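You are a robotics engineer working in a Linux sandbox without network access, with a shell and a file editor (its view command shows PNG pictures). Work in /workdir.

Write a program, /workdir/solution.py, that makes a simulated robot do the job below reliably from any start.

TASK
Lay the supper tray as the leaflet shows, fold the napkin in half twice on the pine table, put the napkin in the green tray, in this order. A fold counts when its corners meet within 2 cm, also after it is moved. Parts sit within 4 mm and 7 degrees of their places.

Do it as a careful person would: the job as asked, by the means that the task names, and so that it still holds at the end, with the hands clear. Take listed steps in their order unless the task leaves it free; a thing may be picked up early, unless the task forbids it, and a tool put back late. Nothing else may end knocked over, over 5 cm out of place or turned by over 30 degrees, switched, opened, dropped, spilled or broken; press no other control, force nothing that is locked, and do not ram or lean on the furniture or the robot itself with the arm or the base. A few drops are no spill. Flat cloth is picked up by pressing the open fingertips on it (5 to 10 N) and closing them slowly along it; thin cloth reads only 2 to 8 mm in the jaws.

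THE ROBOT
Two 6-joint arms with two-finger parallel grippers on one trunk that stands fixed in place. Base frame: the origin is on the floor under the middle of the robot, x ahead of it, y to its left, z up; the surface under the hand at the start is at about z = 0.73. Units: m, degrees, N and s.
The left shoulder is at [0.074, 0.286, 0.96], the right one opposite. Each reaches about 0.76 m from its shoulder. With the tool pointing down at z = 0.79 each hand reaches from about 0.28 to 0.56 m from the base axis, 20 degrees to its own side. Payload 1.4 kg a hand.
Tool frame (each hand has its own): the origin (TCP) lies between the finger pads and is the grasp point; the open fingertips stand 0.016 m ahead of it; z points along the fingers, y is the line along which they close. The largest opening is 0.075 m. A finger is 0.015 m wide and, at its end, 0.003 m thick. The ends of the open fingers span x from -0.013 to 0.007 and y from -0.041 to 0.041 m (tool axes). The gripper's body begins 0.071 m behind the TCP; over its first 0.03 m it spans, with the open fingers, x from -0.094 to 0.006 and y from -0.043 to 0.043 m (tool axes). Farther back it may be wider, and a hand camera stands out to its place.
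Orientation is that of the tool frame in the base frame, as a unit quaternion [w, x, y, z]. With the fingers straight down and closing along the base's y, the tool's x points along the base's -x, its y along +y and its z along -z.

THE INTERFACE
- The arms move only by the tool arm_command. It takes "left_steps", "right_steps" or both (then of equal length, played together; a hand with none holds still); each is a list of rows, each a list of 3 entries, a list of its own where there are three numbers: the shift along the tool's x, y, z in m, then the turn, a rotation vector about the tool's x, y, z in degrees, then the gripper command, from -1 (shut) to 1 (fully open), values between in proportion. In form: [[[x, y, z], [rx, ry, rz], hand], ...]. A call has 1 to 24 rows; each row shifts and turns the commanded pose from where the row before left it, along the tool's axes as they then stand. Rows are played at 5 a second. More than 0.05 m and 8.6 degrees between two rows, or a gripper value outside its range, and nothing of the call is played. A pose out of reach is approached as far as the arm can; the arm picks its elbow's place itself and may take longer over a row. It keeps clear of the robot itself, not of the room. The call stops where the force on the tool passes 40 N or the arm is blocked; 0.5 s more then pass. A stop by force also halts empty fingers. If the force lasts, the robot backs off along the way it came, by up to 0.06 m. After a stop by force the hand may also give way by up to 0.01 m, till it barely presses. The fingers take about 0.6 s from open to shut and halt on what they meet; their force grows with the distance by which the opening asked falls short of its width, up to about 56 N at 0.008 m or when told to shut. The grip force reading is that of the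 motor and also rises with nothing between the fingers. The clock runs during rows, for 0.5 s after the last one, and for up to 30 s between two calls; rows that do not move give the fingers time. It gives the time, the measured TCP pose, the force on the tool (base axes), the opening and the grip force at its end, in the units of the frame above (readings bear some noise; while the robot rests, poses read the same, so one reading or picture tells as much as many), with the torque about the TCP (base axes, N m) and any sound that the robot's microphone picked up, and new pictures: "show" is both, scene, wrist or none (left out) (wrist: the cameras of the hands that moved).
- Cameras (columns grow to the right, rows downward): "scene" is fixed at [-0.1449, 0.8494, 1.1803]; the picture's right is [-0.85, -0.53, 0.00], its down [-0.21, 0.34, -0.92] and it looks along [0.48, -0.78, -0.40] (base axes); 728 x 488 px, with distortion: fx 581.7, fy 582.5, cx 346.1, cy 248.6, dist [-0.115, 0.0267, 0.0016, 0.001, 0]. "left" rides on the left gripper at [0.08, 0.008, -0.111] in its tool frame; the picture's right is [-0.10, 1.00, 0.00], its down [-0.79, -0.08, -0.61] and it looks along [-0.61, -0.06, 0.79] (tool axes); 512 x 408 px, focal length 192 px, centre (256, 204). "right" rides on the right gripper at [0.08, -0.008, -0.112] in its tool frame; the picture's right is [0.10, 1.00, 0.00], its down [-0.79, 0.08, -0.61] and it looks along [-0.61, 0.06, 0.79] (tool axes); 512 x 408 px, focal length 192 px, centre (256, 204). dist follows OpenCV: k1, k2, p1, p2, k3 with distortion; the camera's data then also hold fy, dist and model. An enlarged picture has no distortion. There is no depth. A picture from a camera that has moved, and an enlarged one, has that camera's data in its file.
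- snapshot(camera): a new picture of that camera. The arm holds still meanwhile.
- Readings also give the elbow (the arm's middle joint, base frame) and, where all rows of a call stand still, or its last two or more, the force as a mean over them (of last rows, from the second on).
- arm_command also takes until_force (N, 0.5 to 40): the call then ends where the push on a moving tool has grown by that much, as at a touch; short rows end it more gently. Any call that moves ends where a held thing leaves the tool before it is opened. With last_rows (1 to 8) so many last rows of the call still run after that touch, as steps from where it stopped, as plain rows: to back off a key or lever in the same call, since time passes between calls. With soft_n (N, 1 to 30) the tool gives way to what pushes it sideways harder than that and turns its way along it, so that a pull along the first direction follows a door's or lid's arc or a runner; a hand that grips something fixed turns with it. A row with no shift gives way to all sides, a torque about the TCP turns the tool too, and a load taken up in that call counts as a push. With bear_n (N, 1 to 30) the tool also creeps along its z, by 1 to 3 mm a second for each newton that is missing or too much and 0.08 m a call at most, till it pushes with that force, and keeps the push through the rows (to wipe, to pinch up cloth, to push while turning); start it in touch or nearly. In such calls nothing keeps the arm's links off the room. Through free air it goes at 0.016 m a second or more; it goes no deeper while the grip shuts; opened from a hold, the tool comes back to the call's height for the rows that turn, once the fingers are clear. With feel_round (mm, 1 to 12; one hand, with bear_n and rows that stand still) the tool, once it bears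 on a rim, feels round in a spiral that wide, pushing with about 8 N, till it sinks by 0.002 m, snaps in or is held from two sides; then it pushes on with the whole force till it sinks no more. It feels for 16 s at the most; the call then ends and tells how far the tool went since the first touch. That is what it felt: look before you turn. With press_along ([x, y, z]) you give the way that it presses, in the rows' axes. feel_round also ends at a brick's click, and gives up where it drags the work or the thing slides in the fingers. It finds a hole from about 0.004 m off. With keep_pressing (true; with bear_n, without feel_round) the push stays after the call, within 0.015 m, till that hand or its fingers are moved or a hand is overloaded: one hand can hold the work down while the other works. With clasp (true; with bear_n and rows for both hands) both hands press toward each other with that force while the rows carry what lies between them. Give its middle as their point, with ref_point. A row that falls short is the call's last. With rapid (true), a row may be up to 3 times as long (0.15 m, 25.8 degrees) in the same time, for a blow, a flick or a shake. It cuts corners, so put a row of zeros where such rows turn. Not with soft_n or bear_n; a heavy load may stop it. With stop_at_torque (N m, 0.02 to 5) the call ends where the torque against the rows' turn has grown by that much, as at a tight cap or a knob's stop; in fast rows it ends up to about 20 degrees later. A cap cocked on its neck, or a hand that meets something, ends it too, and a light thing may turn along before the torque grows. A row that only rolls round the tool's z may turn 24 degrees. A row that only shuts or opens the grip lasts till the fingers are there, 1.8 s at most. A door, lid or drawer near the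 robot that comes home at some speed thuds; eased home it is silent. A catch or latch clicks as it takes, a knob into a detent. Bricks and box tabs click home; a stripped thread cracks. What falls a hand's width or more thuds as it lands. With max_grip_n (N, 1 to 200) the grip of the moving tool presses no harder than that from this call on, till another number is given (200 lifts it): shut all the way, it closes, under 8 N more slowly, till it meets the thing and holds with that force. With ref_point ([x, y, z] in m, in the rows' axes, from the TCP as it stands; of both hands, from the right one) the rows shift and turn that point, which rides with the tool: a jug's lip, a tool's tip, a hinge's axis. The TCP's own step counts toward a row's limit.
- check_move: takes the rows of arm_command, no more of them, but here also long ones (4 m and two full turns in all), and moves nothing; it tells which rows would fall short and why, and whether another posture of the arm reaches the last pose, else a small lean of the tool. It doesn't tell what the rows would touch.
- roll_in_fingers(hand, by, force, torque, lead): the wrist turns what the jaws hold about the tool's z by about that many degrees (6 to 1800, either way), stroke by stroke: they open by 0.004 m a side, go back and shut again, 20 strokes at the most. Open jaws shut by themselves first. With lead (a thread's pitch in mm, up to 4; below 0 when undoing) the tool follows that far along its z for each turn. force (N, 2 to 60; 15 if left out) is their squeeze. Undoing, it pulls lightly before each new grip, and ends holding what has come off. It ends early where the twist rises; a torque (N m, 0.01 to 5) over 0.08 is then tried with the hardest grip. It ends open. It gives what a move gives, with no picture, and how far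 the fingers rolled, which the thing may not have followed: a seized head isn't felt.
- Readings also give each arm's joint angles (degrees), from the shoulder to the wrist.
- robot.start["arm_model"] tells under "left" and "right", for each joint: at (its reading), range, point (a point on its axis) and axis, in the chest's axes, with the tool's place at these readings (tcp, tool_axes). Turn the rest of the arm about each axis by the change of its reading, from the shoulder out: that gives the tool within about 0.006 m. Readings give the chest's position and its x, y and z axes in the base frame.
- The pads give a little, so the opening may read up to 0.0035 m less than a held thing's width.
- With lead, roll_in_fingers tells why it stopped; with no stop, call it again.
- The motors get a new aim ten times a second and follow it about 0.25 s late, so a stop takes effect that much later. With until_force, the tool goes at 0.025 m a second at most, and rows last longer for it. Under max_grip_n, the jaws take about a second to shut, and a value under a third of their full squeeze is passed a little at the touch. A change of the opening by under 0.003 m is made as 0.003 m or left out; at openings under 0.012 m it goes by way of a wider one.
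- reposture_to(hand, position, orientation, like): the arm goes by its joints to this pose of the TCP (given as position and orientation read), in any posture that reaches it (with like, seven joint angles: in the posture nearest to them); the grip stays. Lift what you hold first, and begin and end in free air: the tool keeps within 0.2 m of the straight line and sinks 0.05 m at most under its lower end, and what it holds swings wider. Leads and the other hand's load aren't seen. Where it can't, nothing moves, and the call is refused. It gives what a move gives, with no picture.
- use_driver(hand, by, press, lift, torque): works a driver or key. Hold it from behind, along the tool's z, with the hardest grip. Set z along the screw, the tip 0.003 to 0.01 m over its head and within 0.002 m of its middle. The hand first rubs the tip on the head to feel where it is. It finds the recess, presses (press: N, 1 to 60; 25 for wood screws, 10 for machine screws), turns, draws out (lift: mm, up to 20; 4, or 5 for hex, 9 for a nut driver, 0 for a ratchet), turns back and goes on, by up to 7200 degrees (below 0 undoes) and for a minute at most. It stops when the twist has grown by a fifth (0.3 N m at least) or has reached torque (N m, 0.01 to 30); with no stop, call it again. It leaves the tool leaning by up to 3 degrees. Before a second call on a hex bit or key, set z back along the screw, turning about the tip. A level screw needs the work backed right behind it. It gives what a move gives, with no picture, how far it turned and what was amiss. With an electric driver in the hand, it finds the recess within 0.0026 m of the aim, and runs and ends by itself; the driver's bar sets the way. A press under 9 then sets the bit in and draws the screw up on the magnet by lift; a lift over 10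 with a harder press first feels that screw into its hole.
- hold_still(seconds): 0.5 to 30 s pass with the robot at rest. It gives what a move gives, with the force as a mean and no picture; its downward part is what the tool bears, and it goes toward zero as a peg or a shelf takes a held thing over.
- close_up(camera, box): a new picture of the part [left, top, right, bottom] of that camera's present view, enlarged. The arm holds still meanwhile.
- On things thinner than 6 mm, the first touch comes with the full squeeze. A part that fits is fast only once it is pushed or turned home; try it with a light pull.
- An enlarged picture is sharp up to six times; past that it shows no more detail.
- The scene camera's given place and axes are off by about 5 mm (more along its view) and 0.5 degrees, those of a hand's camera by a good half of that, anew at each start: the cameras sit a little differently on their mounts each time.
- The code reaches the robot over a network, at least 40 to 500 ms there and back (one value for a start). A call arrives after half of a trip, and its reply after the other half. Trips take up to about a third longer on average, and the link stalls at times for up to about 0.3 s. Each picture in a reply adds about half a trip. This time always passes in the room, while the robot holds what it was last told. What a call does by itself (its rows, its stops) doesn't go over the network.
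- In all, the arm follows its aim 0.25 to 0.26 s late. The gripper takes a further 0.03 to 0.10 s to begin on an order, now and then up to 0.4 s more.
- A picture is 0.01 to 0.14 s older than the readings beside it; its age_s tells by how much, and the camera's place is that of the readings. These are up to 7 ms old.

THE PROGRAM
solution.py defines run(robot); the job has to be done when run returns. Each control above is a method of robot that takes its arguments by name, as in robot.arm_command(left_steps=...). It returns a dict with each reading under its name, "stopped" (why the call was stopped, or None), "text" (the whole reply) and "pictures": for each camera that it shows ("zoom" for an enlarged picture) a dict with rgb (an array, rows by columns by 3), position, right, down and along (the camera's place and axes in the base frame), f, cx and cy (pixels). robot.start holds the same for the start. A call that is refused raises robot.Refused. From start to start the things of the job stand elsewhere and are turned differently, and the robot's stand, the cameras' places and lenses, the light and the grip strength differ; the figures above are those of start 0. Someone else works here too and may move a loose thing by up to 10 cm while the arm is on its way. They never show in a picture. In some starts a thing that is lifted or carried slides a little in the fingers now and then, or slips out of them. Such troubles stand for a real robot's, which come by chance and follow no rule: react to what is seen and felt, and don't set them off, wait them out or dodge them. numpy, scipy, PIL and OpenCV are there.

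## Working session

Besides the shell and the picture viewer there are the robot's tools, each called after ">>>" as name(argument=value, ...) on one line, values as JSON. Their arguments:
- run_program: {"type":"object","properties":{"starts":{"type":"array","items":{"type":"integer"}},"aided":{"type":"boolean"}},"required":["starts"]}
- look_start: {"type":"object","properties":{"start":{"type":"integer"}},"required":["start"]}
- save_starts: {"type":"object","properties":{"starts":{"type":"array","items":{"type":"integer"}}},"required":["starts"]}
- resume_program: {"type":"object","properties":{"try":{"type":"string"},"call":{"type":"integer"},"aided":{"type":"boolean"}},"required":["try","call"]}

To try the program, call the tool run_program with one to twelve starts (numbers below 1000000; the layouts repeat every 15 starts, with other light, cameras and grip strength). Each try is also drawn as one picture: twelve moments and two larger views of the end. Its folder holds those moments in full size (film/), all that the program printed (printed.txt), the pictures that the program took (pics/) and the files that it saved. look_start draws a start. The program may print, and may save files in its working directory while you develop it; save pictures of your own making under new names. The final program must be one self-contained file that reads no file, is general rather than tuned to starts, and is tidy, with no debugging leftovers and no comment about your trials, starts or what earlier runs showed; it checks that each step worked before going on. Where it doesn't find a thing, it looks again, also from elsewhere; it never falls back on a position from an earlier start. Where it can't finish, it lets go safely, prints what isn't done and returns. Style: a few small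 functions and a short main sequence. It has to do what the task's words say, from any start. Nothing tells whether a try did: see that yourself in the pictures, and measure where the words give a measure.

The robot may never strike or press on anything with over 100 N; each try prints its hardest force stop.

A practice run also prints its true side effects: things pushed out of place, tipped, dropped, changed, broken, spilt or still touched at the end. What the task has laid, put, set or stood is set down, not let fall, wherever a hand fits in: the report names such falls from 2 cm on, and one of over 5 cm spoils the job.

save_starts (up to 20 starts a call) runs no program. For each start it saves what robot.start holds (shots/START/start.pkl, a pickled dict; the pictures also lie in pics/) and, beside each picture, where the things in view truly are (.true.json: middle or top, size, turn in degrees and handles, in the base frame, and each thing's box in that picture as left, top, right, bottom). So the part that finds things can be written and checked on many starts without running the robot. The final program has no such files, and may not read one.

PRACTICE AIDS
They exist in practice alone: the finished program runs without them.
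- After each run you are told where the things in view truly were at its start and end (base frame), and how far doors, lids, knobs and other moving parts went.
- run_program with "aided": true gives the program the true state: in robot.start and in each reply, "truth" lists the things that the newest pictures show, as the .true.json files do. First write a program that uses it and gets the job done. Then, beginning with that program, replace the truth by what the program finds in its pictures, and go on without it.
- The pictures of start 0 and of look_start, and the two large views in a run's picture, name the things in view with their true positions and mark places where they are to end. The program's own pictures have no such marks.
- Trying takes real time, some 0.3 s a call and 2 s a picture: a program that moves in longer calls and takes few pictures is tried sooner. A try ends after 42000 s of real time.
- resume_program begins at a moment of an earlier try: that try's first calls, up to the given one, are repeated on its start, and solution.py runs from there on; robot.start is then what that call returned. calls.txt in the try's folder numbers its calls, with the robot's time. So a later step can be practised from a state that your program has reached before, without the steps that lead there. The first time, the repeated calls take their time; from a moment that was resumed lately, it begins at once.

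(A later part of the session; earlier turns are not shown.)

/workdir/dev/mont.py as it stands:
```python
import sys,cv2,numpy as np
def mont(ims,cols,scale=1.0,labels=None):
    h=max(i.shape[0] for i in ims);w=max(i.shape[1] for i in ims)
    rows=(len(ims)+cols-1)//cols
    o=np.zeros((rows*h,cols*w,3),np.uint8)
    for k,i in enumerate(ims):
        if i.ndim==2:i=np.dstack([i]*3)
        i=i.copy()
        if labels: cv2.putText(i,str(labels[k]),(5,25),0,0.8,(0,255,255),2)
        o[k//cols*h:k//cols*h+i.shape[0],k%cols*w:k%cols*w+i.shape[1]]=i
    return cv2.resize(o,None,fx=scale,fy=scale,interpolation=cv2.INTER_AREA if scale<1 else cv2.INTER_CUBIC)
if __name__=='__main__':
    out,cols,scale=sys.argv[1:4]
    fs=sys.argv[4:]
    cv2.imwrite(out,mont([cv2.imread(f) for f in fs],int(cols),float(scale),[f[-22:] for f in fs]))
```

```bash
cd /workdir; cat src/g_laying.py src/h_touch.py src/i_napkin.py
```

```text
# ---------------------------------------------------------------- laying the tray

def holds(name):
    """Ways to hold a thing, as the tilt and the tool's pose in the thing's frame."""
    if name in STICKS:
        return [(tilt, tips_at(np.array([0, -0.017, -0.002]), pointing(90, tilt))) for tilt in (0, -10, 10)]
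    vessel, tilts = VESSELS[name], (0, 10, 20, 30, 35, 40, 45, 50)
    if 2 * vessel.radius < WIDE:
        return [(tilt, pose((-0.002, 0, 0.7 * vessel.height + 0.006), pointing(0, tilt))) for tilt in tilts]
    return [(tilt, tips_at(np.array([0.0002 * tilt - 0.005, side * (vessel.radius - 0.005), vessel.height - 0.015]),
                           pointing(0, tilt, -11 * side))) for side in (1, -1) for tilt in tilts]


def plan_grip(arm, name, opening):
    """The tool's poses, in the thing's frame, to take it where it is and to put it on its place."""
    estimate, plans = arm.estimate, []
    # A vessel may be turned about its upright; a chopstick rolls about its length to suit the jaws.
    angles = np.arange(-135, 136, 15) if name in VESSELS else np.arange(0, 41, 5)
    spins = [pose(rotation=turn(np.radians(angle) * np.eye(3)[2 if name in VESSELS else 1])) for angle in angles]
    ends = level(estimate.where(name)), place_of(estimate, name)
    hands = hand_points(opening), hand_points(OPENINGS[name][2])

    def cost(tool, hand):
        gap = clearance(estimate, apply(tool, hand), name)
        room = min(arm.room(tool), arm.room(shifted(tool, HOVER * UP))) if gap > 0.003 else -1
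        return 0.01 / min(gap, 0.02) + 8 / min(room, 35) if room > 2 else np.inf

    @functools.cache
    def free(end, spin, hold):
        tool = ends[end] @ spins[spin] @ holds(name)[hold][1]
        return allowed(arm, [shifted(tool, (-0.003, 0, HOVER)), tool], opening)

    turning = np.abs(np.subtract.outer(angles, angles)) / 300 if name in VESSELS else np.add.outer(angles, angles) / 30
    for k, (tilt, hold) in enumerate(holds(name)):
        costs = np.add.outer(*([cost(end @ spin @ hold, hand) for spin in spins] for end, hand in zip(ends, hands)))
        plans += [(costs[i, j] + turning[i, j] + abs(tilt) / 50, i, j, k)
                  for i, j in np.argwhere(np.isfinite(costs)) if abs(angles[i] - angles[j]) < 170]
    for _, i, j, k in sorted(plans):
        if free(0, i, k) and free(1, j, k):
            TRACE("plan", name, round(_, 2), "tilt", holds(name)[k][0], "spins", angles[i], angles[j])  # DEV
            return spins[i] @ holds(name)[k][1], spins[j] @ holds(name)[k][1]
    raise Failed(f"the {name} can't be reached")


def pick_up(arm, name, hold, opening):
    """Close in on a thing, looking once more just before the fingers reach it, and take it; the hold it got."""
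    estimate = arm.estimate

    def above(height):
        return shifted(level(estimate.where(name)) @ hold, height * UP)

    travel(arm, above(HOVER), opening)
    look(arm)
    for heights in ([0.03], [0.012, 0.0]):
        if not measure(arm, name, level(estimate.where(name))):
            raise Failed(f"the {name} is no longer there")
        for height in heights:
            steer({arm: above(height)})
    TRACE("picture", arm, name)  # DEV
    if np.linalg.norm(difference(arm.tool(), above(0))[:3]) > 0.006:
        raise Failed(f"the fingers did not get round the {name}")
    grip([arm], 0.0, 4, max_grip_n=30)
    if not holding(arm):
        raise Failed(f"the fingers missed the {name}")
    # The shutting jaws bring the thing to their middle.
    aside = np.linalg.inv(arm.tool())[1] @ above(0)[:, 3]
    return np.linalg.inv(estimate.where(name)) @ arm.tool() @ pose((0, aside, 0))


def set_down(arm, name, hold):
    """Carry a thing to its place, see how it lies in the fingers, and lower it till it all but touches."""
    estimate = arm.estimate
    points = np.r_[hand_points(arm.opening), apply(np.linalg.inv(hold), BODIES[name])]
    path = plan_way(arm, arm.tool(), place_of(estimate, name) @ hold, points, (0.026, 0.045, 0.08), name)
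    move({arm: path[:1]}, step=0.008)
    move({arm: path[1:]}, step=0.02)
    for heights in ([0.02, 0.015], [0.011, 0.007, 0.003, 0]):
        view = look(arm)
        if not holding(arm):
            raise Failed(f"the {name} slipped out of the fingers")
        if "tray" not in view.trays and find_tray(view, "tray", False):
            return set_down(arm, name, hold)
        if measure(arm, name, arm.tool() @ np.linalg.inv(hold)):
            hold = np.linalg.inv(estimate.where(name)) @ arm.tool()
        TRACE("error", arm, name)  # DEV
        for height in heights:
            steer({arm: shifted(place_of(estimate, name) @ hold, height * UP)})
    TRACE("picture", arm, name)  # DEV
    grip([arm], max(OPENINGS[name][2], arm.opening + 0.0033), 2)
    steer({arm: shifted(arm.tool(), HOVER * UP)})


def let_go(arm):
    """Lower what the hand holds till it touches down, open the fingers and raise the hand."""
    if holding(arm):
        for _ in range(3):
            grip([arm], 0.0, 20, bear_n=3)
        grip([arm], min(WIDE, arm.opening + 0.012), 2)
    if arm.tool()[2, 3] < CLEAR:
        play({arm: [(shifted(arm.aim, height * UP), arm.asked) for height in np.linspace(0.01, 0.06, 6)]})


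def in_place(estimate, name, within=0.0027):
    off = np.linalg.inv(place_of(estimate, name)) @ estimate.where(name)
    TRACE("off", name, np.round(off[:3, 3] * 1e3, 1), round(lean_of(off), 1))  # DEV
    if name in VESSELS:    # a vessel that stands level near its ring stands in it
        return np.linalg.norm(off[:3, 3]) < 0.005 and lean_of(off) < 3.5
    return np.linalg.norm(off[:2, 3]) < within and abs(yaw_of(off[:3, 0])) < 4


def lay(arm, name):
    """Put a thing on its place, trying again till it is seen to sit there."""
    estimate, seen = arm.estimate, name in arm.estimate.slots
    for _ in range(6):
        if not seen:
            search(arm, [name])
        if in_place(estimate, name):
            return
        beside = name in STICKS and np.linalg.norm(difference(estimate.where(name), place_of(estimate, name))[:3]) < 0.04
        opening = OPENINGS[name][2 if beside else 0]
        try:
            grip([arm], opening, 2)    # how near the hand may come to the robot's body depends on it
            take, put = plan_grip(arm, name, opening)
            set_down(arm, name, put @ np.linalg.inv(take) @ pick_up(arm, name, take, opening))
            look(arm)
            seen = measure(arm, name, place_of(estimate, name))
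        except Failed as trouble:
            print(f"Trying the {name} again: {trouble}")
            let_go(arm)
            seen = False
    raise Failed(f"the {name} is not in its place")


def square_sticks(arm):
    """Close the jaws loosely round both chopsticks, as laying the second one pushes the first aside."""
    middle = np.mean([place_of(arm.estimate, name) for name in STICKS], axis=0)
    grip([arm], 0.034, 2)
    for roll in range(0, 26, 5):
        target = middle @ tips_at(np.array([0, -0.005, -0.004 - 0.00015 * roll]), pointing(90, 0, roll))
        if allowed(arm, [shifted(target, (-0.003, 0, HOVER)), target], arm.asked):
            travel(arm, shifted(target, 0.03 * UP), arm.asked)
            look(arm)
            for height in (0.012, 0.005, 0):
                steer({arm: shifted(target, height * UP)})
            grip([arm], 0.0175, 5)
            TRACE("tips", arm)  # DEV
            grip([arm], 0.03, 2)
            return steer({arm: shifted(target, HOVER * UP)})


def misplaced(arm):
    """Look over the tray for the things that are not in their places."""
    estimate = arm.estimate
    travel(arm, estimate.where("tray") @ lookout(0.01, 0.03, 0.17, 35, 0), WIDE)
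    look(arm)
    return [name for name in PLACES if not (measure(arm, name, place_of(estimate, name)) and in_place(estimate, name, 0.0033))]


# ---------------------------------------------------------------- touching the cloth

STIFFNESS = np.array([80, 80, 80, 11, 10, 10])    # of the joints, in N m for each radian


def tip(arm):
    return apply(arm.tool(), (0, 0, TIP))


def bearing(arm, target, force):
    """The command under which the fingertips, held up at this pose, press straight down with that force."""
    joints = arm.joints_for(target)[0]
    jacobian = arm.chain.forward(joints + arm.estimate.get(arm.hand)[:6])[1]
    torques = jacobian.T @ np.r_[-force * UP, np.cross(TIP * target[:3, 2], -force * UP)]
    return arm.chain.forward(joints + torques / STIFFNESS)[0]


def stroke(plans, **options):
    """Lead each arm through its rows of (pose, opening, downward force)."""
    if min(arm.room(target) for arm, plan in plans.items() for target, _, _ in plan) < 0:
        raise Failed("a pose is out of reach")
    for arm, plan in plans.items():
        arm.load = max(arm.load, *(force for _, _, force in plan))
    reply = play({arm: [(bearing(arm, target, force), opening) for target, opening, force in plan]
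                  for arm, plan in plans.items()}, **options)
    if reply["stopped"]:
        raise Failed(f"a stroke was stopped: {reply['stopped']}")
    for arm, plan in plans.items():
        arm.load = plan[-1][2]
    return reply


def feel_height(arm, height):
    """Take in that the fingertips rest this high above the table."""
    def residuals(mean):
        return (apply(arm.tool(mean=mean), (0, 0, TIP))[2:] - TABLE - height) / 0.0006
    arm.estimate.update(residuals, [arm.hand, arm.slack], 12)


def easiest(arm, choices, opening):
    """Of these choices of fingertip points and tool axes, the first that is reached with ease, or else the best."""
    body = hand_points(opening)
    body = body[body[:, 2] < -0.03]

    def ease_of(target):
        placed = apply(target, body)
        gap = min(clearance(arm.estimate, placed), box_gaps(arm.estimate, placed, BOXES).min(),
                  placed[:, 2].min() - TABLE)
        return min(arm.room(target) / 22, gap / 0.01, 1)

    merits = []
    for points, axes in choices:
        merits.append(min(ease_of(tips_at(point, axes)) for point in points))
        if merits[-1] == 1:
            break
    TRACE("reaching", arm.hand, int(np.argmax(merits)), round(max(merits), 2))  # DEV
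    if max(merits) < 0.1:
        raise Failed("the napkin is out of reach")
    return choices[np.argmax(merits)]


def reaching(arm, points, choices, opening):
    """Which of these tool axes suit all the points."""
    return easiest(arm, [(points, axes) for axes in choices], opening)[1]


def hover(targets, opening):
    """Bring the hands above these poses; what each sees from there."""
    roomy = all(arm.room(shifted(target, 0.07 * UP)) > 0 for arm, target in targets.items())
    reply = move({arm: [shifted(target, height * UP) for height in [0.07] * roomy + [HOVER]]
                  for arm, target in targets.items()}, opening=opening, show="wrist")
    return {arm: look(arm, reply) for arm in targets}


def press(targets, force):
    """Set the fingertips down at these poses and let them bear on the table."""
    move({arm: [shifted(target, 0.022 * UP)] for arm, target in targets.items()}, step=0.02, max_grip_n=200)
    stages = list(zip((0.012, 0.005, 0, 0, 0, 0), np.array([0, 0, 0, 1, 2, 3]) * force / 3))
    stroke({arm: [(shifted(target, height * UP), arm.asked, load) for height, load in stages]
            for arm, target in targets.items()})
    TRACE("drift", "press", targets)  # DEV


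def ease_off(targets, *heights):
    """Take the load off the fingertips, which press at these poses, and raise them."""
    TRACE("drift", "ease", targets)  # DEV
    stroke({arm: [(target, arm.asked, arm.load / 2)]
            + [(shifted(target, height * UP), arm.asked, 0) for height in (0, *heights)]
            for arm, target in targets.items()})


def shut(arms, height, **options):
    """Shut the jaws on the gathered cloth, with the fingertips clear of the table so that they draw no more in."""
    if max(abs(tip(arm)[2] - TABLE - height) for arm in arms) > 0.0015:
        steer({arm: shifted(arm.tool(), (TABLE + height - tip(arm)[2]) * UP) for arm in arms})
    reply = grip(arms, 0.0, 4, **options)
    TRACE("HELD", [round(a.opening * 1e3, 1) for a in arms], [float(round((tip(a)[2] - TABLE) * 1e3, 1)) for a in arms])  # DEV
    return reply


def check_held(arms):
    if min(arm.opening for arm in arms) < 0.0004:
        raise Failed("the napkin is not in the fingers")


# ---------------------------------------------------------------- spreading the napkin

# The napkin's corners in its own frame: far left, near left, near right, far right.
SQUARE = np.pad(rectangle(1, 1), ((0, 0), (0, 1)))


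def cloth_points(masks, frame):
    """The points that the napkin covers, in a frame that lies on it or near it."""
    blue = ndimage.binary_opening(masks["cloth"])
    patches = ndimage.label(ndimage.binary_dilation(blue, iterations=5))[0]
    nearness = np.exp(-np.sum((GRID[blue] - frame[:2, 3]) ** 2, axis=1) / 0.2 ** 2)
    if nearness.sum() < 100:
        raise Failed("the napkin is not in sight")
    weights = np.bincount(patches[blue], nearness)
    blue &= (weights > 0.3 * weights.max())[patches]
    striped = ndimage.binary_dilation(blue, np.ones((1, 9))) & (masks["cloth"] | masks["white"])
    return (GRID[striped] - frame[:2, 3]) @ frame[:2, :2]


def find_napkin(arms, near=None):
    """The napkin's frame, its corners, and which of those lie clear of other things."""
    estimate = arms[0].estimate
    if near is None:
        near = (estimate.get("tray") + estimate.get("green tray"))[:3] / 2 + 0.12 * AHEAD
    points = cloth_points(overview(arms), pose(near))
    yaw = (cv2.minAreaRect(np.float32(points))[2] + 45) % 90 - 45
    farthest = (points @ apply(flat_pose(0, 0, 0, yaw), SQUARE)[:, :2].T).argmax(axis=0)
    corners = np.c_[points[farthest] + near[:2], np.full(4, TABLE)] + 0.003 * SQUARE    # blur rounds them off
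    clear = box_gaps(estimate, corners + 0.01 * UP, ["green tray", "stand"]) > 0.003
    TRACE("corners", corners, clear)  # DEV
    return corners, clear


def frame_of(corners, model, weights=(1, 1, 1, 1)):
    """The level frame in which the model's corners come nearest to these."""
    middles = [np.average(points, axis=0, weights=weights) for points in (corners, model)]
    seen, own = ((points - middle) @ (1, 1j, 0) for points, middle in zip((corners, model), middles))
    return flat_pose(*middles[0], np.angle(np.sum(weights * seen * own.conj()), deg=True)) @ pose(-middles[1])


def free_place(estimate, half, gaps, wish, stiffness):
    """The frame near the wish where a rectangle best keeps these gaps, and by how much it beats the wish."""
    def cost(middles, yaw):
        total = (middles - wish[:2, 3]) ** 2 @ stiffness + (0.0009 * yaw) ** 2
        total += 0.2 * np.maximum(middles[:, 0] - 0.56, 0) ** 2
        for name in gaps.keys() & estimate.slots.keys():
            other = estimate.where(name)
            axes = np.c_[flat_pose(0, 0, 0, yaw)[:2, :2], other[:2, :2]]
            apart = np.abs((middles - other[:2, 3]) @ axes) - np.abs(axes.T @ axes) @ np.r_[half, BOXES[name].half]
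            total += np.maximum(gaps[name] - apart.max(axis=1), 0) ** 2
        return np.sqrt(total.min()), *middles[total.argmin()], yaw

    nearby = GRID[np.abs(GRID - wish[:2, 3]).max(axis=2) < 0.15]
    least, x, y, yaw = min(cost(nearby, yaw) for yaw in range(-20, 21))
    return flat_pose(x, y, TABLE, yaw), cost(wish[None, :2, 3], yaw_of(wish[:3, 0]))[0] - least


def pull(ways):
    """Press each hand's fingertips on the cloth and draw it along one of that hand's ways, from begin to end."""
    starts, shifts, force = {}, {}, 5
    for arm, own in ways.items():
        choices = [([begin, end, begin + HOVER * UP, end + HOVER * UP],
                    pointing(yaw_of(end - arm.chain.points[0]) + arm.side * aside, tilt))
                   for begin, end in own for aside in (0, 30) for tilt in (15, 5, 25, 35, 45)]
        (begin, end, *_), axes = easiest(arm, choices, 0.014)
        # The soft joints trail by some millimetres.
        starts[arm], shifts[arm] = tips_at(begin + CLOTH * UP, axes), end - begin + 0.007 * unit(end - begin)
    shares = np.linspace(0, 1, 3 + int(max(map(np.linalg.norm, shifts.values())) / 0.008))[1:]
    hover(starts, 0.014)
    press(starts, force)
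    # Going ahead before going aside clears the tray's corner.
    stroke({arm: [(shifted(starts[arm], shift * share ** np.array([0.8, 1.5, 1])), arm.asked, force)
                  for share in shares] for arm, shift in shifts.items()})
    ease_off({arm: shifted(starts[arm], shift) for arm, shift in shifts.items()}, 0.008, 0.025, HOVER)


def stretch(arms, corners, place, pair):
    """Draw a left and a right corner of the napkin to where they belong when it lies flat in this place."""
    ways = {}
    for arm, i in zip(arms, pair):
        shift = apply(place, SQUARE[i] * NAPKIN / 2) - corners[i]
        spots = [corners[i] - place[:3, :3] @ (SQUARE[i] * (inset, 0.028, 0)) for inset in (0.028, 0.05, 0.075)]
        ways[arm] = [(spot, spot + share * shift) for share in (1, 0.6) for spot in spots]
    pull(ways)


def slide(arms, frame, place):
    """Draw the flat napkin from one place to the other."""
    ahead = (place - frame)[0, 3] > -0.005
    pull({arm: [(apply(frame, (x, y, 0)), apply(place, (x, y, 0)))
                for x in ((0.06, 0.09, 0.03, 0) if ahead else (-0.04, 0)) for y in sides]
          for arm, sides in zip(arms, ((0.09, 0.06), (-0.13,)))})


def free_corner(arm, corner):
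    """Free a corner that is caught in the green tray's wall: one finger holds it, the other pushes the tray off."""
    green, force = arm.estimate.where("green tray"), 20
    axes = green[:3, :3] @ leaned(pointing(0, 15), LEFT, 5)
    openings = np.linspace(0.022, 0.06, 8)
    poses = [finger_at(corner + green[:3, :3] @ (0.012, -0.041, CLOTH), axes, -LEFT, width) for width in openings]
    rows = [(target, width, force) for target, width in zip(poses, openings)]
    hover({arm: poses[0]}, openings[0])
    press({arm: poses[0]}, force)
    TRACE("tips", arm)  # DEV
    stroke({arm: rows})
    TRACE("tips", arm)  # DEV
    stroke({arm: rows[-3:-2]})
    ease_off({arm: poses[-3]}, 0.008, 0.025, HOVER)
    arm.estimate.put("green tray", shifted(green, 0.015 * green[:3, 1]), ON_TABLE)


def spread_napkin(arms, rucked=False):
    """Draw the napkin flat and clear of the other things; its frame."""
    estimate, model = arms[0].estimate, SQUARE * NAPKIN / 2
    gaps = {"green tray": 0.018, "tray": 0.002, "stand": 0.014, "leaflet": 0.012}
    corners = np.zeros((4, 3))
    for pulls in range(9):
        before, (corners, clear) = corners, find_napkin(arms)
        frame = frame_of(corners, model, clear + 0.05)
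        place, gain = free_place(estimate, model[0, :2], gaps, frame, (0.002, 0.002))
        caught = (np.linalg.norm(corners - before, axis=1) < 0.006) & (box_gaps(estimate, corners, ["green tray"]) < 0.003)
        slack, *pair = max((clear[i] * clear[j] * (np.linalg.norm(model[i] - model[j])
                                                   - np.linalg.norm(corners[i] - corners[j])), i, j)
                           for i, j in itertools.product((0, 1), (2, 3)))
        TRACE("NOTE spread", np.round(difference(frame, place)[[0, 1, 5]] * [1e3, 1e3, 57.3]), "gain", round(gain * 1e3), "slack", round(slack * 1e3), pair, "caught" * int(caught.any()))  # DEV
        if caught.any():
            free_corner(arms[0], corners[caught][0])
        elif slack > 0.014 + 0.001 * pulls or (rucked and not pulls):
            stretch(arms, corners, place, pair)
        elif gain > 0.008 + 0.001 * pulls:
            slide(arms, frame, place)
        else:
            break
    return frame
```

```bash
cd /workdir; cat src/j_folding.py src/k_main.py dev/e21.py dev/lay.py dev/head.py dev/build.py
```

```text
# ---------------------------------------------------------------- folding the napkin

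def extent(values):
    if len(values) < 10:
        raise Failed("the napkin's edge is not in sight")
    return np.quantile(values, (0.002, 0.998))


def side_of(view, frame):
    """Of the napkin's side at this frame's origin: where it begins and ends along x, and where it lies along y."""
    x, y = cloth_points(from_above(view), frame).T
    outward = y * view.arm.side
    near, far = extent(x[(outward < -0.02) & (outward > -0.06)])
    TRACE("side", view.arm.hand, round(near * 1e3), round(far * 1e3))  # DEV
    return near, far, view.arm.side * extent(outward[np.abs(x) < 0.03])[1]


def pinch_fold_line(arms, frame):
    """Pinch up a ridge across the napkin's middle, one hand at each side; the hands' axes."""
    wide, narrow, force, inset = 0.053, 0.022, 9, 0.016
    sides = {arm: frame @ pose((0, arm.side * NAPKIN / 2, 0)) for arm in arms}
    spots = {arm: apply(side, (0, -arm.side * inset, CLOTH)) for arm, side in sides.items()}
    axes = {arm: reaching(arm, [spot, spot + HOVER * UP],
                          [frame[:3, :3] @ pointing(-arm.side * yaw, tilt)
                           for yaw in (90, 82, 74) for tilt in range(5, 36, 5)], wide) for arm, spot in spots.items()}
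    targets = {}
    for arm, view in hover({arm: tips_at(spots[arm], axes[arm]) for arm in arms}, wide).items():
        near, far, edge = side_of(view, sides[arm])
        if abs(far - near - NAPKIN) > 0.016 or abs(edge) > 0.025:
            spread_napkin(arms, True)
            raise Failed("the napkin does not lie flat under the hands")
        sides[arm] = sides[arm] @ pose(((near + far) / 2 + 0.0015, edge, 0))
        targets[arm] = tips_at(apply(sides[arm], (0, -arm.side * inset, CLOTH)), axes[arm])
    press(targets, force)
    for arm in arms:
        feel_height(arm, CLOTH)
    rub(targets, narrow)
    TRACE("napkin", "gathered")  # DEV
    ease_off(targets, 0.004, 0.008)
    reply = shut(arms, 0.006, show="wrist")
    TRACE("napkin", "pinched")  # DEV
    halves = [side_of(look(arm, reply), pose(tip(arm) + arm.side * inset * frame[:3, 1], frame[:3, :3]))[:2]
              for arm in arms]
    if np.abs(np.sum(halves, axis=1) + 0.005).max() > 0.013:
        grip(arms, narrow)
        press(targets, force)
        rub(targets, 0.064)
        ease_off(targets, 0.01, 0.03, HOVER)
        spread_napkin(arms, True)
        raise Failed("the ridge is not in the napkin's middle")
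    check_held(arms)
    return {arm: frame[:3, :3].T @ axes[arm] for arm in arms}


def rub(targets, opening):
    """Slowly close or open the fingers while they press at these poses."""
    stroke({arm: [(target, width, arm.load) for width in np.linspace(arm.asked, opening, 7)[1:]]
            for arm, target in targets.items()})


def fold_across(arms):
    """The first fold: lift the napkin by its middle line and lay it down with both halves trailing."""
    estimate = arms[0].estimate
    frame = spread_napkin(arms)
    gaps = {"green tray": 0.05, "tray": 0.022, "stand": 0.025, "leaflet": 0.005}
    wish = flat_pose(estimate.get("tray")[0] + 0.22, -0.125)
    place = free_place(estimate, (0.1, NAPKIN / 2), gaps, wish, (0.002, 0.01))[0]
    TRACE("NOTE strip", np.round(place[:2, 3] - [estimate.get("tray")[0], 0], 3), round(yaw_of(place[:3, 0])))  # DEV
    axes = pinch_fold_line(arms, frame)
    half = np.linalg.norm(tip(arms[0]) - tip(arms[1])) / 2 + 0.001
    hem = apply(place, np.linspace((0.1, -half, 0.005), (0.1, half, 0.005), 9))
    run = np.clip(box_gaps(estimate, hem + 0.05 * UP, ["leaflet"]).min() - 0.045, 0, 0.04)

    def station(arm, base, x, height, lean):
        point = apply(base, (x, arm.side * half, height))
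        leans = sorted(range(0, 61, 5), key=lambda other: abs(other - lean))
        return tips_at(point, reaching(arm, [point], [base[:3, :3] @ leaned(axes[arm], AHEAD, a) for a in leans], 0))

    move({arm: [shifted(arm.tool(), 0.04 * UP), station(arm, frame, 0, 0.175, 10),
                station(arm, place, 0.1 + run, 0.17, 40)] for arm in arms}, step=0.02)
    check_held(arms)
    way = [(0.09 + run, 0.15, 40), (0.0, 0.10, 40), (-0.062, 0.03, 25), (-0.09, 0.012, 25)]
    move({arm: [station(arm, place, *stop) for stop in way] for arm in arms}, step=0.02)
    check_held(arms)
    move({arm: [shifted(arm.tool(), (-0.002, 0, 0.004))] for arm in arms}, opening=0.016)
    move({arm: [shifted(arm.tool(), by) for by in ((-0.006, 0, 0.025), (0, 0, 0.075))] for arm in arms}, step=0.015)
    return place[:3, 3]


def scoop_end(arm, end):
    """Gather both layers at this frame's origin: one finger holds them down, the other sweeps in from the table."""
    wide, narrow, force, depth = 0.052, 0.022, 6, 0.044
    axes = reaching(arm, [apply(end, (0, -0.02, height)) for height in (0, HOVER)],
                    [end[:3, :3] @ pointing(yaw, tilt) for yaw in (0, 8, 16) for tilt in (20, 25, 30, 35)], wide)

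    def sweep(opening):
        rolled = leaned(axes, -end[:3, 1], np.degrees(2 * CLOTH / (opening + 0.005)))
        return finger_at(apply(end, (0, -depth, 2 * CLOTH)), rolled, -end[:3, 1], opening)

    x, y = cloth_points(from_above(hover({arm: sweep(wide)}, wide)[arm]), end).T
    end = end @ pose((0, extent(y[np.abs(x) < 0.02])[1], 0))
    TRACE("NOTE end", round(extent(y[np.abs(x) < 0.02])[1] * 1e3))  # DEV
    press({arm: sweep(wide)}, force)
    feel_height(arm, CLOTH)
    TRACE("tips", arm)  # DEV
    stroke({arm: [(sweep(opening), opening, force) for opening in np.linspace(wide, narrow, 8)[1:]]})
    ease_off({arm: advanced(arm.tool(), 0.3 * difference(arm.tool(), sweep(narrow)))}, 0.004, 0.008)
    TRACE("tips", arm)  # DEV
    shut([arm], 0.008)
    TRACE("tips", arm)  # DEV
    TRACE("napkin", "scooped")  # DEV
    if not 0.0014 < arm.opening < 0.004:
        raise Failed("the fingers do not hold the two layers neatly")
    return axes


def fold_along(arms, near):
    """The second fold: roll the strip's left end over to its right end, low above the cloth, and stroke it out."""
    left, right = arms
    corners = find_napkin(arms, near)[0]
    TRACE("napkin", "FOLD1")  # DEV
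    strip = frame_of(corners, SQUARE * NAPKIN * (0.25, 0.5, 0), np.array([1, 0.2, 0.2, 1]))
    move({left: [lookout(0.3, 0.2, 1.02, -10, 15)]})
    axes = scoop_end(right, strip @ pose((0, NAPKIN / 2, 0)))
    end = strip @ pose((0.007, -NAPKIN / 2, 0))
    last = reaching(right, [apply(end, (0, y, 0.01)) for y in (-0.01, 0.04)],
                    [end[:3, :3] @ pointing(0, tilt) for tilt in (20, 25, 30, 15)], 0.016)

    def station(y, height):
        share = np.interp(y, (0.12, 0.25), (1, 0))
        return tips_at(apply(end, (0, y, height)), turn(share * turn_of(last @ axes.T)) @ axes)

    reply = move({right: [station(y, height) for y, height in ((0.277, 0.032), (0.242, 0.045), (0.12, 0.045), (0.08, 0.045))]},
                 step=0.012, show="wrist")
    check_held([right])
    x, y = cloth_points(from_above(look(right, reply)), end).T
    TRACE("NOTE right end", np.round(extent(y[np.abs(x) < 0.03]) * 1e3))  # DEV
    end = end @ pose((0, np.clip(extent(y[np.abs(x) < 0.03])[0], -0.03, 0.03) - V["over"], 0))
    move({right: [station(0.056, 0.045), station(0.044, 0.018)]}, step=0.012)
    TRACE("napkin", "down")  # DEV
    move({right: [station(0.042, 0.013)]}, step=0.006, opening=0.016)
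    move({right: [station(-0.012, 0.011), station(-0.012, 0.05)]}, step=0.012)
    TRACE("scene", apply(end, (0, 0.08, 0)), 0.14)  # DEV
    TRACE("napkin", "swept")  # DEV
    if V["iron"]:
        end = end @ pose((0.01, V["over"], 0))
        move({right: [station(0.16, 0.05), station(0.155, 0.03), station(0.14, 0.008)]}, step=0.012)
        stroke({right: [(station(0.138, 0.004), 0.016, load) for load in (1, 4, 4, 1, 0)]})
        move({right: [station(0.136, 0.012), station(0.02, 0.012), station(0.02, 0.05)]}, step=0.012)
        TRACE("scene", apply(end, (0, 0.08, 0)), 0.14)  # DEV
        TRACE("napkin", "ironed")  # DEV
    move({right: [station(0.03, 0.10)]})
    return apply(end, (0, NAPKIN / 4, 0))


def take_by_fold(arm, edge):
    """Slide one finger under the fold at this frame's origin and shut the other on it; the hand's axes."""
    wide, depth, outward = 0.04, V["depth"], edge[:3, 1]
    axes = reaching(arm, [apply(edge, (0, y, z)) for y, z in ((-0.03, 0.016), (0, 0.016), (0, 0.016 + HOVER))],
                    [edge[:3, :3] @ leaned(pointing(0, tilt), -LEFT, lean)
                     for lean in (V["lean"], V["lean"] - 6, 42) for tilt in range(10, 36, 5)], wide)

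    def below(y, opening=wide):
        return finger_at(apply(edge, (0, y, 0.002)), axes, outward, opening)

    view = hover({arm: below(0.012)}, wide)[arm]
    x, y = cloth_points(from_above(view, TABLE + 0.008), edge).T
    fold = extent(y[np.abs(x) < 0.012])[1]
    TRACE("NOTE edge", round(fold * 1e3))  # DEV
    press({arm: below(fold + 0.01)}, 2.5)
    edge = shifted(edge, (arm.tool() - below(0))[2, 3] * UP)
    stroke({arm: [(below(fold + y), wide, 0.3) for y in np.linspace(0.01, -depth - 0.005, 6)]})
    TRACE("drift", "under", {arm: below(fold - depth)})  # DEV
    TRACE("tips", arm)  # DEV
    stroke({arm: [(shifted(below(fold - depth, opening), 0.3 * (wide - opening) * UP), opening, 0)
                  for opening in np.linspace(wide, 0, 7)[1:]]})
    TRACE("drift", "shut", {arm: below(fold - depth, 0)})  # DEV
    TRACE("tips", arm)  # DEV
    TRACE("HELD", round(arm.opening * 1e3, 1))  # DEV
    TRACE("napkin", "held")  # DEV
    check_held([arm])
    return edge[:3, :3].T @ axes


def put_away(arms, near):
    """Take the folded napkin by its last fold, draw it over the green tray's rim and lay it down inside."""
    left, right = arms
    corners = find_napkin(arms, near)[0]
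    TRACE("napkin", "FOLD2")  # DEV
    move({right: [lookout(0.33, -0.36, 0.93, 20, 5)]})
    axes = take_by_fold(left, frame_of(corners, SQUARE * NAPKIN / 4) @ pose((0, NAPKIN / 4, 0)))
    green, lean = left.estimate.where("green tray"), np.degrees(np.arctan2(-axes[1, 2], -axes[2, 2]))

    def station(y, height, raised):
        point = apply(green, (0, y, height))
        choices = [green[:3, :3] @ leaned(axes, LEFT, raised + more + lean - 42) for more in range(0, 41, 5)]
        return tips_at(point, reaching(left, [point], choices, 0.016))

    way = [(-0.17, 0.075, 0), (-0.07, 0.065, 0), (0, 0.055, 0), (0.066, 0.04, 12), (0.07, 0.025, 17)]
    move({left: [shifted(left.tool(), (0, 0.02, 0.03))]}, step=0.012)
    for stops in (way[:2], way[2:]):
        move({left: [station(*stop) for stop in stops]}, step=0.016)
        check_held([left])
        TRACE("scene", tip(left) - (0, 0.06, 0.02), 0.17)  # DEV
        TRACE("napkin", "carried")  # DEV
    grip([left], 0.016, 2)
    move({left: [station(0.1, 0.07, 17), station(0.08, 0.13, 30)]}, step=0.02)
    find_napkin(arms, green[:3, 3])
    TRACE("scene", green[:3, 3], 0.14)  # DEV
    TRACE("napkin", "TRAY")  # DEV


# ---------------------------------------------------------------- the job

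def leave_cloth(arms):
    """Open the fingers and raise the hands that are near the table."""
    low = [arm for arm in arms if tip(arm)[2] < CLEAR]
    for arm in low:
        arm.aim, arm.load = arm.reading, 0.0
    if low:
        play({arm: [(shifted(arm.aim, height * UP), max(arm.asked, 0.02)) for height in (0.003, 0.006, 0.02, 0.04, 0.06)]
              for arm in low})


def attempt(step, arms, *arguments):
    """Do a step with the napkin, and try again if it fails."""
    for tries_left in (3, 2, 1, 0):
        try:
            return step(arms, *arguments)
        except Failed as trouble:
            leave_cloth(arms)
            if not tries_left:
                raise
            print(f"Trying again: {trouble}")


def lay_tray(arms):
    left, right = arms
    move({left: [lookout(0.33, 0.4, 0.93, 0)]})
    search(right, list(VESSELS))
    for name in VESSELS:
        lay(right, name)
    travel(right, shifted(right.tool(), HOVER * UP), WIDE)
    attempt(spread_napkin, arms)    # it may cover a chopstick
    move({left: [shifted(left.tool(), 0.05 * LEFT), lookout(0.33, 0.4, 0.93, 0)]})
    for name in STICKS:
        lay(right, name)
    square_sticks(right)
    for name in misplaced(right):
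        lay(right, name)


VS={'A':dict(over=.012,lean=42,depth=.018,iron=0),'B':dict(over=.008,lean=56,depth=.024,iron=0),'C':dict(over=.006,lean=50,depth=.022,iron=1)}
def main(r):
    est=Estimate(); arms=[Arm(r,h,est) for h in HANDS]; r.arms=arms; left,right=arms
    survey(arms)
    k={1:'A',2:'B',3:'C',4:'A',5:'B',6:'C',7:'A',9:'B',10:'B',12:'C',13:'A',14:'C'}.get(layout(r),'A'); V.update(VS[k]); print('NOTE variant',k,layout(r))
    try: lay_tray(arms)
    except Failed: traceback.print_exc(file=sys.stdout); let_go(right)
    for n in PLACES:
        if n in est.slots: print('FINAL',end=''); TRACE('error',right,n)
    p=attempt(fold_across,arms)
    p=attempt(fold_along,arms,p)
    attempt(put_away,arms,p)
LAY=A([(.33,-.28,.49,.31),(.28,-.28,.29,.30),(.33,-.34,.37,.23),(.28,-.28,.36,.33),(.38,-.34,.42,.27),(.38,-.28,.41,.30),(.33,-.34,.44,.25),(.38,-.28,.48,.30),(.28,-.28,.35,.32),(.38,-.28,.45,.30),(.38,-.39,.41,.20),(.28,-.28,.30,.33),(.28,-.39,.41,.20),(.28,-.28,.35,.32),(.33,-.39,.37,.21)])
NAP=A([(.53,.02),(.42,.04),(.46,0),(.42,.04),(.57,0),(.56,.02),(.48,-.03),(.51,.04),(.49,.02),(.54,.05),(.52,-.04),(.45,.05),(.46,-.04),(.45,.03),(.52,-.05)])
def layout(r):
    T=r.T; return int(np.linalg.norm(np.c_[LAY,NAP]-[*T['supper tray']['centre'][:2],*T['green tray']['centre'][:2],*T['napkin']['centre'][:2]],axis=1).argmin())
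V={}


# ================================================================ dev harness
import sys, pickle, time, traceback, base64, zlib
np.set_printoptions(linewidth=200, suppress=True, precision=4)
A = np.array
class Rec:
    def __init__(s, robot):
        s.r = robot; s.start = robot.start; s.Refused = robot.Refused; s.log = [('start', {}, robot.start, None)]; s.last = dict(robot.start); s.arms = []; s.T = {}; s.note(robot.start); s.extra = {}
    def note(s, r):
        st = [t for t in r.get('truth') or [] if t['name'] == 'long chopstick']
        if st: s.T['sticks'] = st
        for t in r.get('truth') or []: s.T[t['name']] = t
    def state(s):
        if not s.arms: return None
        e = s.arms[0].estimate
        return pickle.dumps((e.__dict__, [{k: v for k, v in a.__dict__.items() if k not in ('robot', 'estimate', 'chain')} for a in s.arms], s.extra))
    def __getattr__(s, n):
        def f(**k):
            st = s.state()
            r = getattr(s.r, n)(**k); s.last.update(r); s.note(r)
            q = dict(r); q['pictures'] = {c: {**p, 'rgb': cv2.imencode('.png', p['rgb'])[1].ravel()} for c, p in (r.get('pictures') or {}).items()}
            s.log.append((n, k, q, st))
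            o = {a: b for a, b in k.items() if not a.endswith('_steps') and b != 'none'}
            if 't' in r and n != 'snapshot':
                print('#%d t=%.1f' % (len(s.log) - 1, r['t']), o or '', r.get('stopped') or '', *['%s%d %s F%s o=%.1f g=%.0f' % (h[0], len(k[h + '_steps']), np.round(r[h + '_position'], 3), r[h + '_force'], r[h + '_opening'] * 1e3, r[h + '_grip_force']) for h in HANDS if h + '_steps' in k])
            elif n == 'check_move': 'fall short' in r['text'] and print('#%d' % (len(s.log) - 1), r['text'][:110])
            else: print('#%d' % (len(s.log) - 1), n, o)
            return r
        return f
REC = [None]
def TRACE(kind, *a):
    if kind == 'fit':
        view, name, mean, points, pixels, found, matched, res = a
        d = difference(view.arm.tool(), view.arm.tool(mean=mean)); e = view.arm.estimate
        print('   fit', view.arm.hand[0], name, len(found), int(found.sum()), int(matched), round(float(np.median(abs(res))), 2), 'arm', np.round(d[:3] * 1e3, 1), np.round(np.degrees(d[3:]), 1), 'at', np.round(e.get(name, mean)[:3], 4), np.round(np.degrees(e.get(name, mean)[3:]), 1))
    elif kind == 'arms': REC[0].arms = a[0]
    elif kind == 'picture': a[0].robot.snapshot(camera=a[0].hand); TRACE('error', *a)
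    elif kind == 'error':
        arm, n = a; e = arm.estimate; T = REC[0].T
        if 'supper tray' not in T: return
        tr = T['supper tray']; W = np.linalg.inv(flat_pose(*tr['centre'][:2], TABLE, tr['yaw'] + 90)); L = np.linalg.inv(e.where('tray')) @ e.where(n)
        h = VESSELS[n].height / 2 if n in VESSELS else 0; c = apply(L, [0, 0, h])
        t = T[n] if n in VESSELS else min(T['sticks'], key=lambda t: np.linalg.norm(apply(W, t['centre']) - c))
        print('   ERR', n, 'est-true', np.round((c - apply(W, t['centre'])) * 1e3, 1), 'true-place', np.round((apply(W, t['centre']) - PLACES[n] - UP * h) * 1e3, 1), 'tilt', round(lean_of(L), 1), t.get('tilt'), 'yaw', round(yaw_of(L[:3, 0]), 1), t.get('yaw'))
    elif kind == 'drift': print('   drift', a[0], *['%s%s' % ((d[:3] * 1e3).round(1), np.degrees(d[3:]).round(1)) for d in (difference(g, m.tool()) for m, g in a[1].items())])
    elif kind == 'tips': a[0].robot.close_up(camera=a[0].hand, box=[126, 70, 386, 278])
    elif kind == 'napkin':
        t = REC[0].T.get('napkin')
        if t: print('  napkin', a[0], t['own_corners'], t['top_z'], t['lies_open'])
    elif kind == 'corners':
        t = REC[0].T.get('napkin'); print('   corners', (a[0][:, :2] * 1e3).round().astype(int).tolist(), *[(np.array(x) * 1).tolist() for x in a[1:]])
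        if t: print('  napkin seen', t['own_corners'], t['top_z'], t['lies_open'])
    elif kind == 'scene': scene_zoom(*a)
    elif kind == 'truth':
        for n in a:
            t = REC[0].T.get(n)
            for t in (t if isinstance(t, list) else [t] if t else []): print('   TRUTH', n, {k: v for k, v in t.items() if k not in ('name', 'box', 'size', 'corners')})
    else: print('  ', kind, *a)
def scene_zoom(p, w):
    r = REC[0]; c = r.start['pictures']['scene']; d = A(p) - c['position']
    x, y = d @ c['right'] / (d @ c['along']), d @ c['down'] / (d @ c['along']); s = 1 + c['dist'][0] * (x * x + y * y)
    u = A([c['f'] * x * s + c['cx'], c['f'] * y * s + c['cy']]); h = w * c['f'] / np.linalg.norm(d); H, W = c['rgb'].shape[:2]
    try: r.close_up(camera='scene', box=[int(max(0, u[0] - h)), int(max(0, u[1] - h * .67)), int(min(W, u[0] + h)), int(min(H, u[1] + h * .67))])
    except r.Refused as e: print(e)
def resume(rec):
    now = rec.start; k = min(BLOBS, key=lambda k: np.linalg.norm(np.r_[now['left_position'], now['right_position']] - BLOBS[k][0]))
    start, state, T = pickle.loads(zlib.decompress(base64.b64decode(BLOBS[k][1]))); rec.start = start; rec.T = {**T, **rec.T}; rec.log[0] = ('start', {}, {**start, 'truth': list(T.values())}, None)
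    e, arms_state, rec.extra = pickle.loads(state); est = Estimate(); arms = [Arm(rec, h, est) for h in HANDS]; est.__dict__.update(e)
    for a, d in zip(arms, arms_state): a.__dict__.update(d); a.aim = a.reading; a.load = 0; a.asked = a.opening * (a.opening > .009)
    rec.arms = arms
    return arms, k
_run = globals().get('run')
def run(robot):
    sys.stdout = open('out.txt', 'w', buffering=1)
    rec = REC[0] = Rec(robot); t0 = time.time(); c0 = time.process_time()
    try: (globals().get('main') or _run)(rec)
    except Exception: traceback.print_exc(file=sys.stdout)
    finally: pickle.dump(rec.log, open('log.pkl', 'wb')); print('wall', time.time() - t0, 'cpu', time.process_time() - c0)
"""build.py final | build.py a.py+b.py+.. [RUN:CALL ...] -> solution.py ; RUN:CALL embeds the state after that call (resume(r) restores it)"""
import sys,glob,pickle,zlib,base64,numpy as np
src=''.join(open(f).read() for f in sorted(glob.glob('/workdir/src/*.py')))
a=sys.argv[1:]
if a==['final']: out=''.join(l for l in src.splitlines(True) if not l.rstrip().endswith('# DEV')).rstrip()+'\n'
else:
    out=src+open('/workdir/dev/head.py').read(); B={}
    for x in a[1:]:
        run,call=x.split(':'); log=pickle.load(open('/workdir/runs/%s/log.pkl'%run.replace('_','_start'),'rb')); call=int(call)
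        s={k:v for k,v in log[0][2].items() if k not in('truth','text')}
        s['pictures']={c:{**p,'rgb':np.zeros_like(p['rgb'])} for c,p in s['pictures'].items()}
        T={}
        for e in log[:call+1]:
            for t in e[2].get('truth') or []: T[t['name']]=t
        r=[e[2] for e in log[:call+1] if 'left_position' in e[2]][-1]
        B[int(run.split('_')[1])]=(list(r['left_position'])+list(r['right_position']),base64.b64encode(zlib.compress(pickle.dumps((s,log[call+1][3],T)))).decode())
    out+='\nBLOBS=%r\n'%B
    if a: out+=''.join(open('/workdir/dev/'+f).read() for f in a[0].split('+'))
compile(out,'solution.py','exec'); open('/workdir/solution.py','w').write(out); print(len(out.splitlines()),'lines')
```

```bash
cd /workdir; cat runs/032_start145/out.txt | cut -c1-200; ls runs/032_start145 runs/032_start145/pics; cat dev/show2.py dev/off.py
```

```text
   find tray [  0.139   0.266  -0.46  -40.   ]
   find green tray [0.844 0.4   0.23  0.   ]
   fit l green tray 43 43 43 0.01 arm [ 0.3  0.1 -0.3] [ 0.9 -1.5  0.5] at [0.4075 0.2343 0.73  ] [-0.   0.  -2.4]
#1 t=4.5 {'show': 'wrist'}  l13 [0.332 0.277 0.93 ] F[-0.5, 0.0, -0.9] o=75.0 g=0 r13 [ 0.299 -0.28   0.932] F[-0.2, -0.6, -0.1] o=75.0 g=0
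   find tray [ 0.201  0.368 -0.388  0.   ]
   find green tray [0.902 0.402 0.206 0.   ]
   fit l green tray 64 64 64 0.12 arm [ 4.5  6.5 -3.8] [-0.4 -2.1 -0.5] at [0.4056 0.212  0.73  ] [-0.  -0.  -1.3]
#2 t=9.4 {'show': 'wrist'}  l13 [0.376 0.271 0.902] F[0.7, 0.2, -0.2] o=75.0 g=0 r13 [ 0.358 -0.201  0.88 ] F[-1.6, -0.7, 0.2] o=75.0 g=0
   find tray [ 0.285  0.344 -0.38  -8.   ]
   find green tray [0.908 0.418 0.208 0.   ]
   fit l green tray 67 67 67 0.01 arm [-4.5  6.5  1.8] [ 0.1 -0.2 -0. ] at [0.4104 0.2132 0.73  ] [-0.  -0.  -1.1]
#3 t=14.5 {'show': 'wrist'}  l15 [ 0.35  -0.078  0.906] F[-0.7, 0.1, -0.7] o=75.0 g=0 r15 [ 0.451 -0.32   0.933] F[0.6, 0.0, -0.5] o=75.0 g=0
   find tray [  0.001   0.352  -0.348 -32.   ]
   find green tray [ 0.115  0.422  0.132 40.   ]
#4 t=19.7 {'show': 'wrist'}  l16 [0.401 0.278 0.875] F[0.4, -0.9, -0.8] o=75.0 g=0 r16 [ 0.38  -0.3    0.878] F[1.1, 0.4, 0.4] o=75.0 g=0
   find tray [ 0.167  0.376 -0.356  0.   ]
   find green tray [0.842 0.412 0.21  0.   ]
   fit l green tray 61 60 60 0.12 arm [ 0.1  1.6 -2.2] [-0.1 -0.3 -0.6] at [0.4116 0.2108 0.73  ] [-0.   0.  -1.3]
   fingers [-0.6 -0.1  0.7  0.3]
   fingers [-0.  -1.1  0.   0.9]
Traceback (most recent call last):
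  File "solution.py", line 1730, in run
    try: (globals().get('main') or _run)(rec)
         ~~~~~~~~~~~~~~~~~~~~~~~~~~~~~~~^^^^^
  File "solution.py", line 1743, in main
    survey(arms)
    ~~~~~~^^^^^^
  File "solution.py", line 817, in survey
    raise Failed("the trays were not found")
<run_path>.Failed: the trays were not found
wall 53.318143129348755 cpu 5.2758719890000005
runs/032_start145:
calls.txt
film
film.png
log.pkl
out.txt
pics
printed.txt
solution.py

runs/032_start145/pics:
000_left.json
000_left.png
000_right.json
000_right.png
000_scene.json
000_scene.png
001_left.json
001_left.png
001_right.json
001_right.png
002_left.json
002_left.png
002_right.json
002_right.png
004_left.json
004_left.png
004_right.json
004_right.png
006_left.json
006_left.png
006_right.json
006_right.png
import sys,pickle,cv2
from mont import mont
# show2.py cols scale run:i,j,a-b[cam] ...
ims=[];lab=[]
for a in sys.argv[3:]:
    run,idx=a.split(':'); log=pickle.load(open('/workdir/runs/'+run.replace('_','_start')+'/log.pkl','rb'))
    for t in idx.split(','):
        cam=t[-1] if t[-1].isalpha() else ''; t=t.rstrip('lrs'); lo,hi=(t.split('-')*2)[:2]
        for i in range(int(lo),min(int(hi)+1,len(log))):
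            for c,p in (log[i][2].get('pictures') or {}).items():
                c=log[i][1].get('camera',c)
                if cam and c[0]!=cam: continue
                im=p['rgb']; im=(cv2.imdecode(im,1) if im.ndim==1 else im)[...,::-1]
                f=min(512/im.shape[1],408/im.shape[0])
                if f<1: im=cv2.resize(im,None,fx=f,fy=f,interpolation=cv2.INTER_AREA)
                ims.append(im);lab.append(f'{run.split("_")[1]}:{i}{c[0]}')
cv2.imwrite('/workdir/dev/m1.jpg',mont(ims,int(sys.argv[1]),float(sys.argv[2]),lab))
"""offline helpers: exec the sources, draw fits"""
import glob,pickle,sys,time,json
from mont import mont
SHOWN=[];VERB=[True]
def TRACE(kind,*a):
    if kind=='fit':
        view,name,mean,points,pixels,found,matched,res=a
        TRACE.last=(name,len(found),int(found.sum()),int(matched),round(float(np.median(abs(res))),2))
        if VERB[0]: print('   fit',*TRACE.last)
        if not hasattr(view,'im'): view.im=cv2.resize(np.uint8(np.clip(view.rgb[...,::-1],0,255)),None,fx=2,fy=2,interpolation=cv2.INTER_CUBIC); SHOWN.append(view.im)
        u=view.pixels(apply(view.arm.estimate.where(name,mean),points),view.camera(mean))
        for p,q,f in zip(u,pixels,found):
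            cv2.circle(view.im,tuple(np.int32(p*2+1).tolist()),2 if view.f<250 else 5,(255,255,0) if f else (255,0,255),-1)
            if f: cv2.circle(view.im,tuple(np.int32(q*2+1).tolist()),1,(0,0,255),-1)
    elif VERB[0]: print('  ',kind,*a)
for f in sorted(glob.glob('/workdir/src/*.py')): exec(compile(open(f).read(),f,'exec'))
np.set_printoptions(linewidth=200,suppress=True,precision=4)
A=np.array
def load(run):
    log=pickle.load(open('/workdir/runs/'+run+'/log.pkl','rb'))
    for l in log:
        for p in (l[2].get('pictures') or {}).values():
            if p['rgb'].ndim==1: p['rgb']=cv2.imdecode(p['rgb'],1)
    return log
def arm_str(a):
    e=a.estimate.get(a.hand); return ' '.join(str(np.round(v,1)) for v in(np.degrees(e[:6]),e[6:9]*1e3,e[9:12]*1e3,e[12:15]*1e3,np.degrees(e[15:])))
class Replay:
    class Refused(Exception): pass
    def __init__(s,log): s.log=log; s.i=0; s.start=log[0][2]
    def __getattr__(s,n):
        def f(**k):
            s.i+=1; assert s.log[s.i][0]==n,(s.i,n,s.log[s.i][0]); return s.log[s.i][2]
        return f
def at_call(log,i):
    """arms in the state before call i, then having read its reply"""
    e,st,extra=pickle.loads(log[i][3]); est=Estimate(); r=Replay(log); r.i=i; arms={h:Arm(r,h,est) for h in HANDS}; est.__dict__.update(e)
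    for a,d in zip(arms.values(),st):
        a.__dict__.update(d)
        if a.hand+'_position' in log[i][2]: a.read(log[i][2])
    return arms
def view_at(log,i,h=None):
    arms=at_call(log,i); h=log[i][1].get('camera',h); P=log[i][2]['pictures']
    return View(arms[h],P.get('zoom') or P[h])
def truth_at(log,i):
    T={}
    for l in log[:i+1]:
        st=[t for t in l[2].get('truth') or [] if t['name']=='long chopstick']
        if st: T['sticks']=st
        for t in l[2].get('truth') or []: T[t['name']]=t
    return T
```

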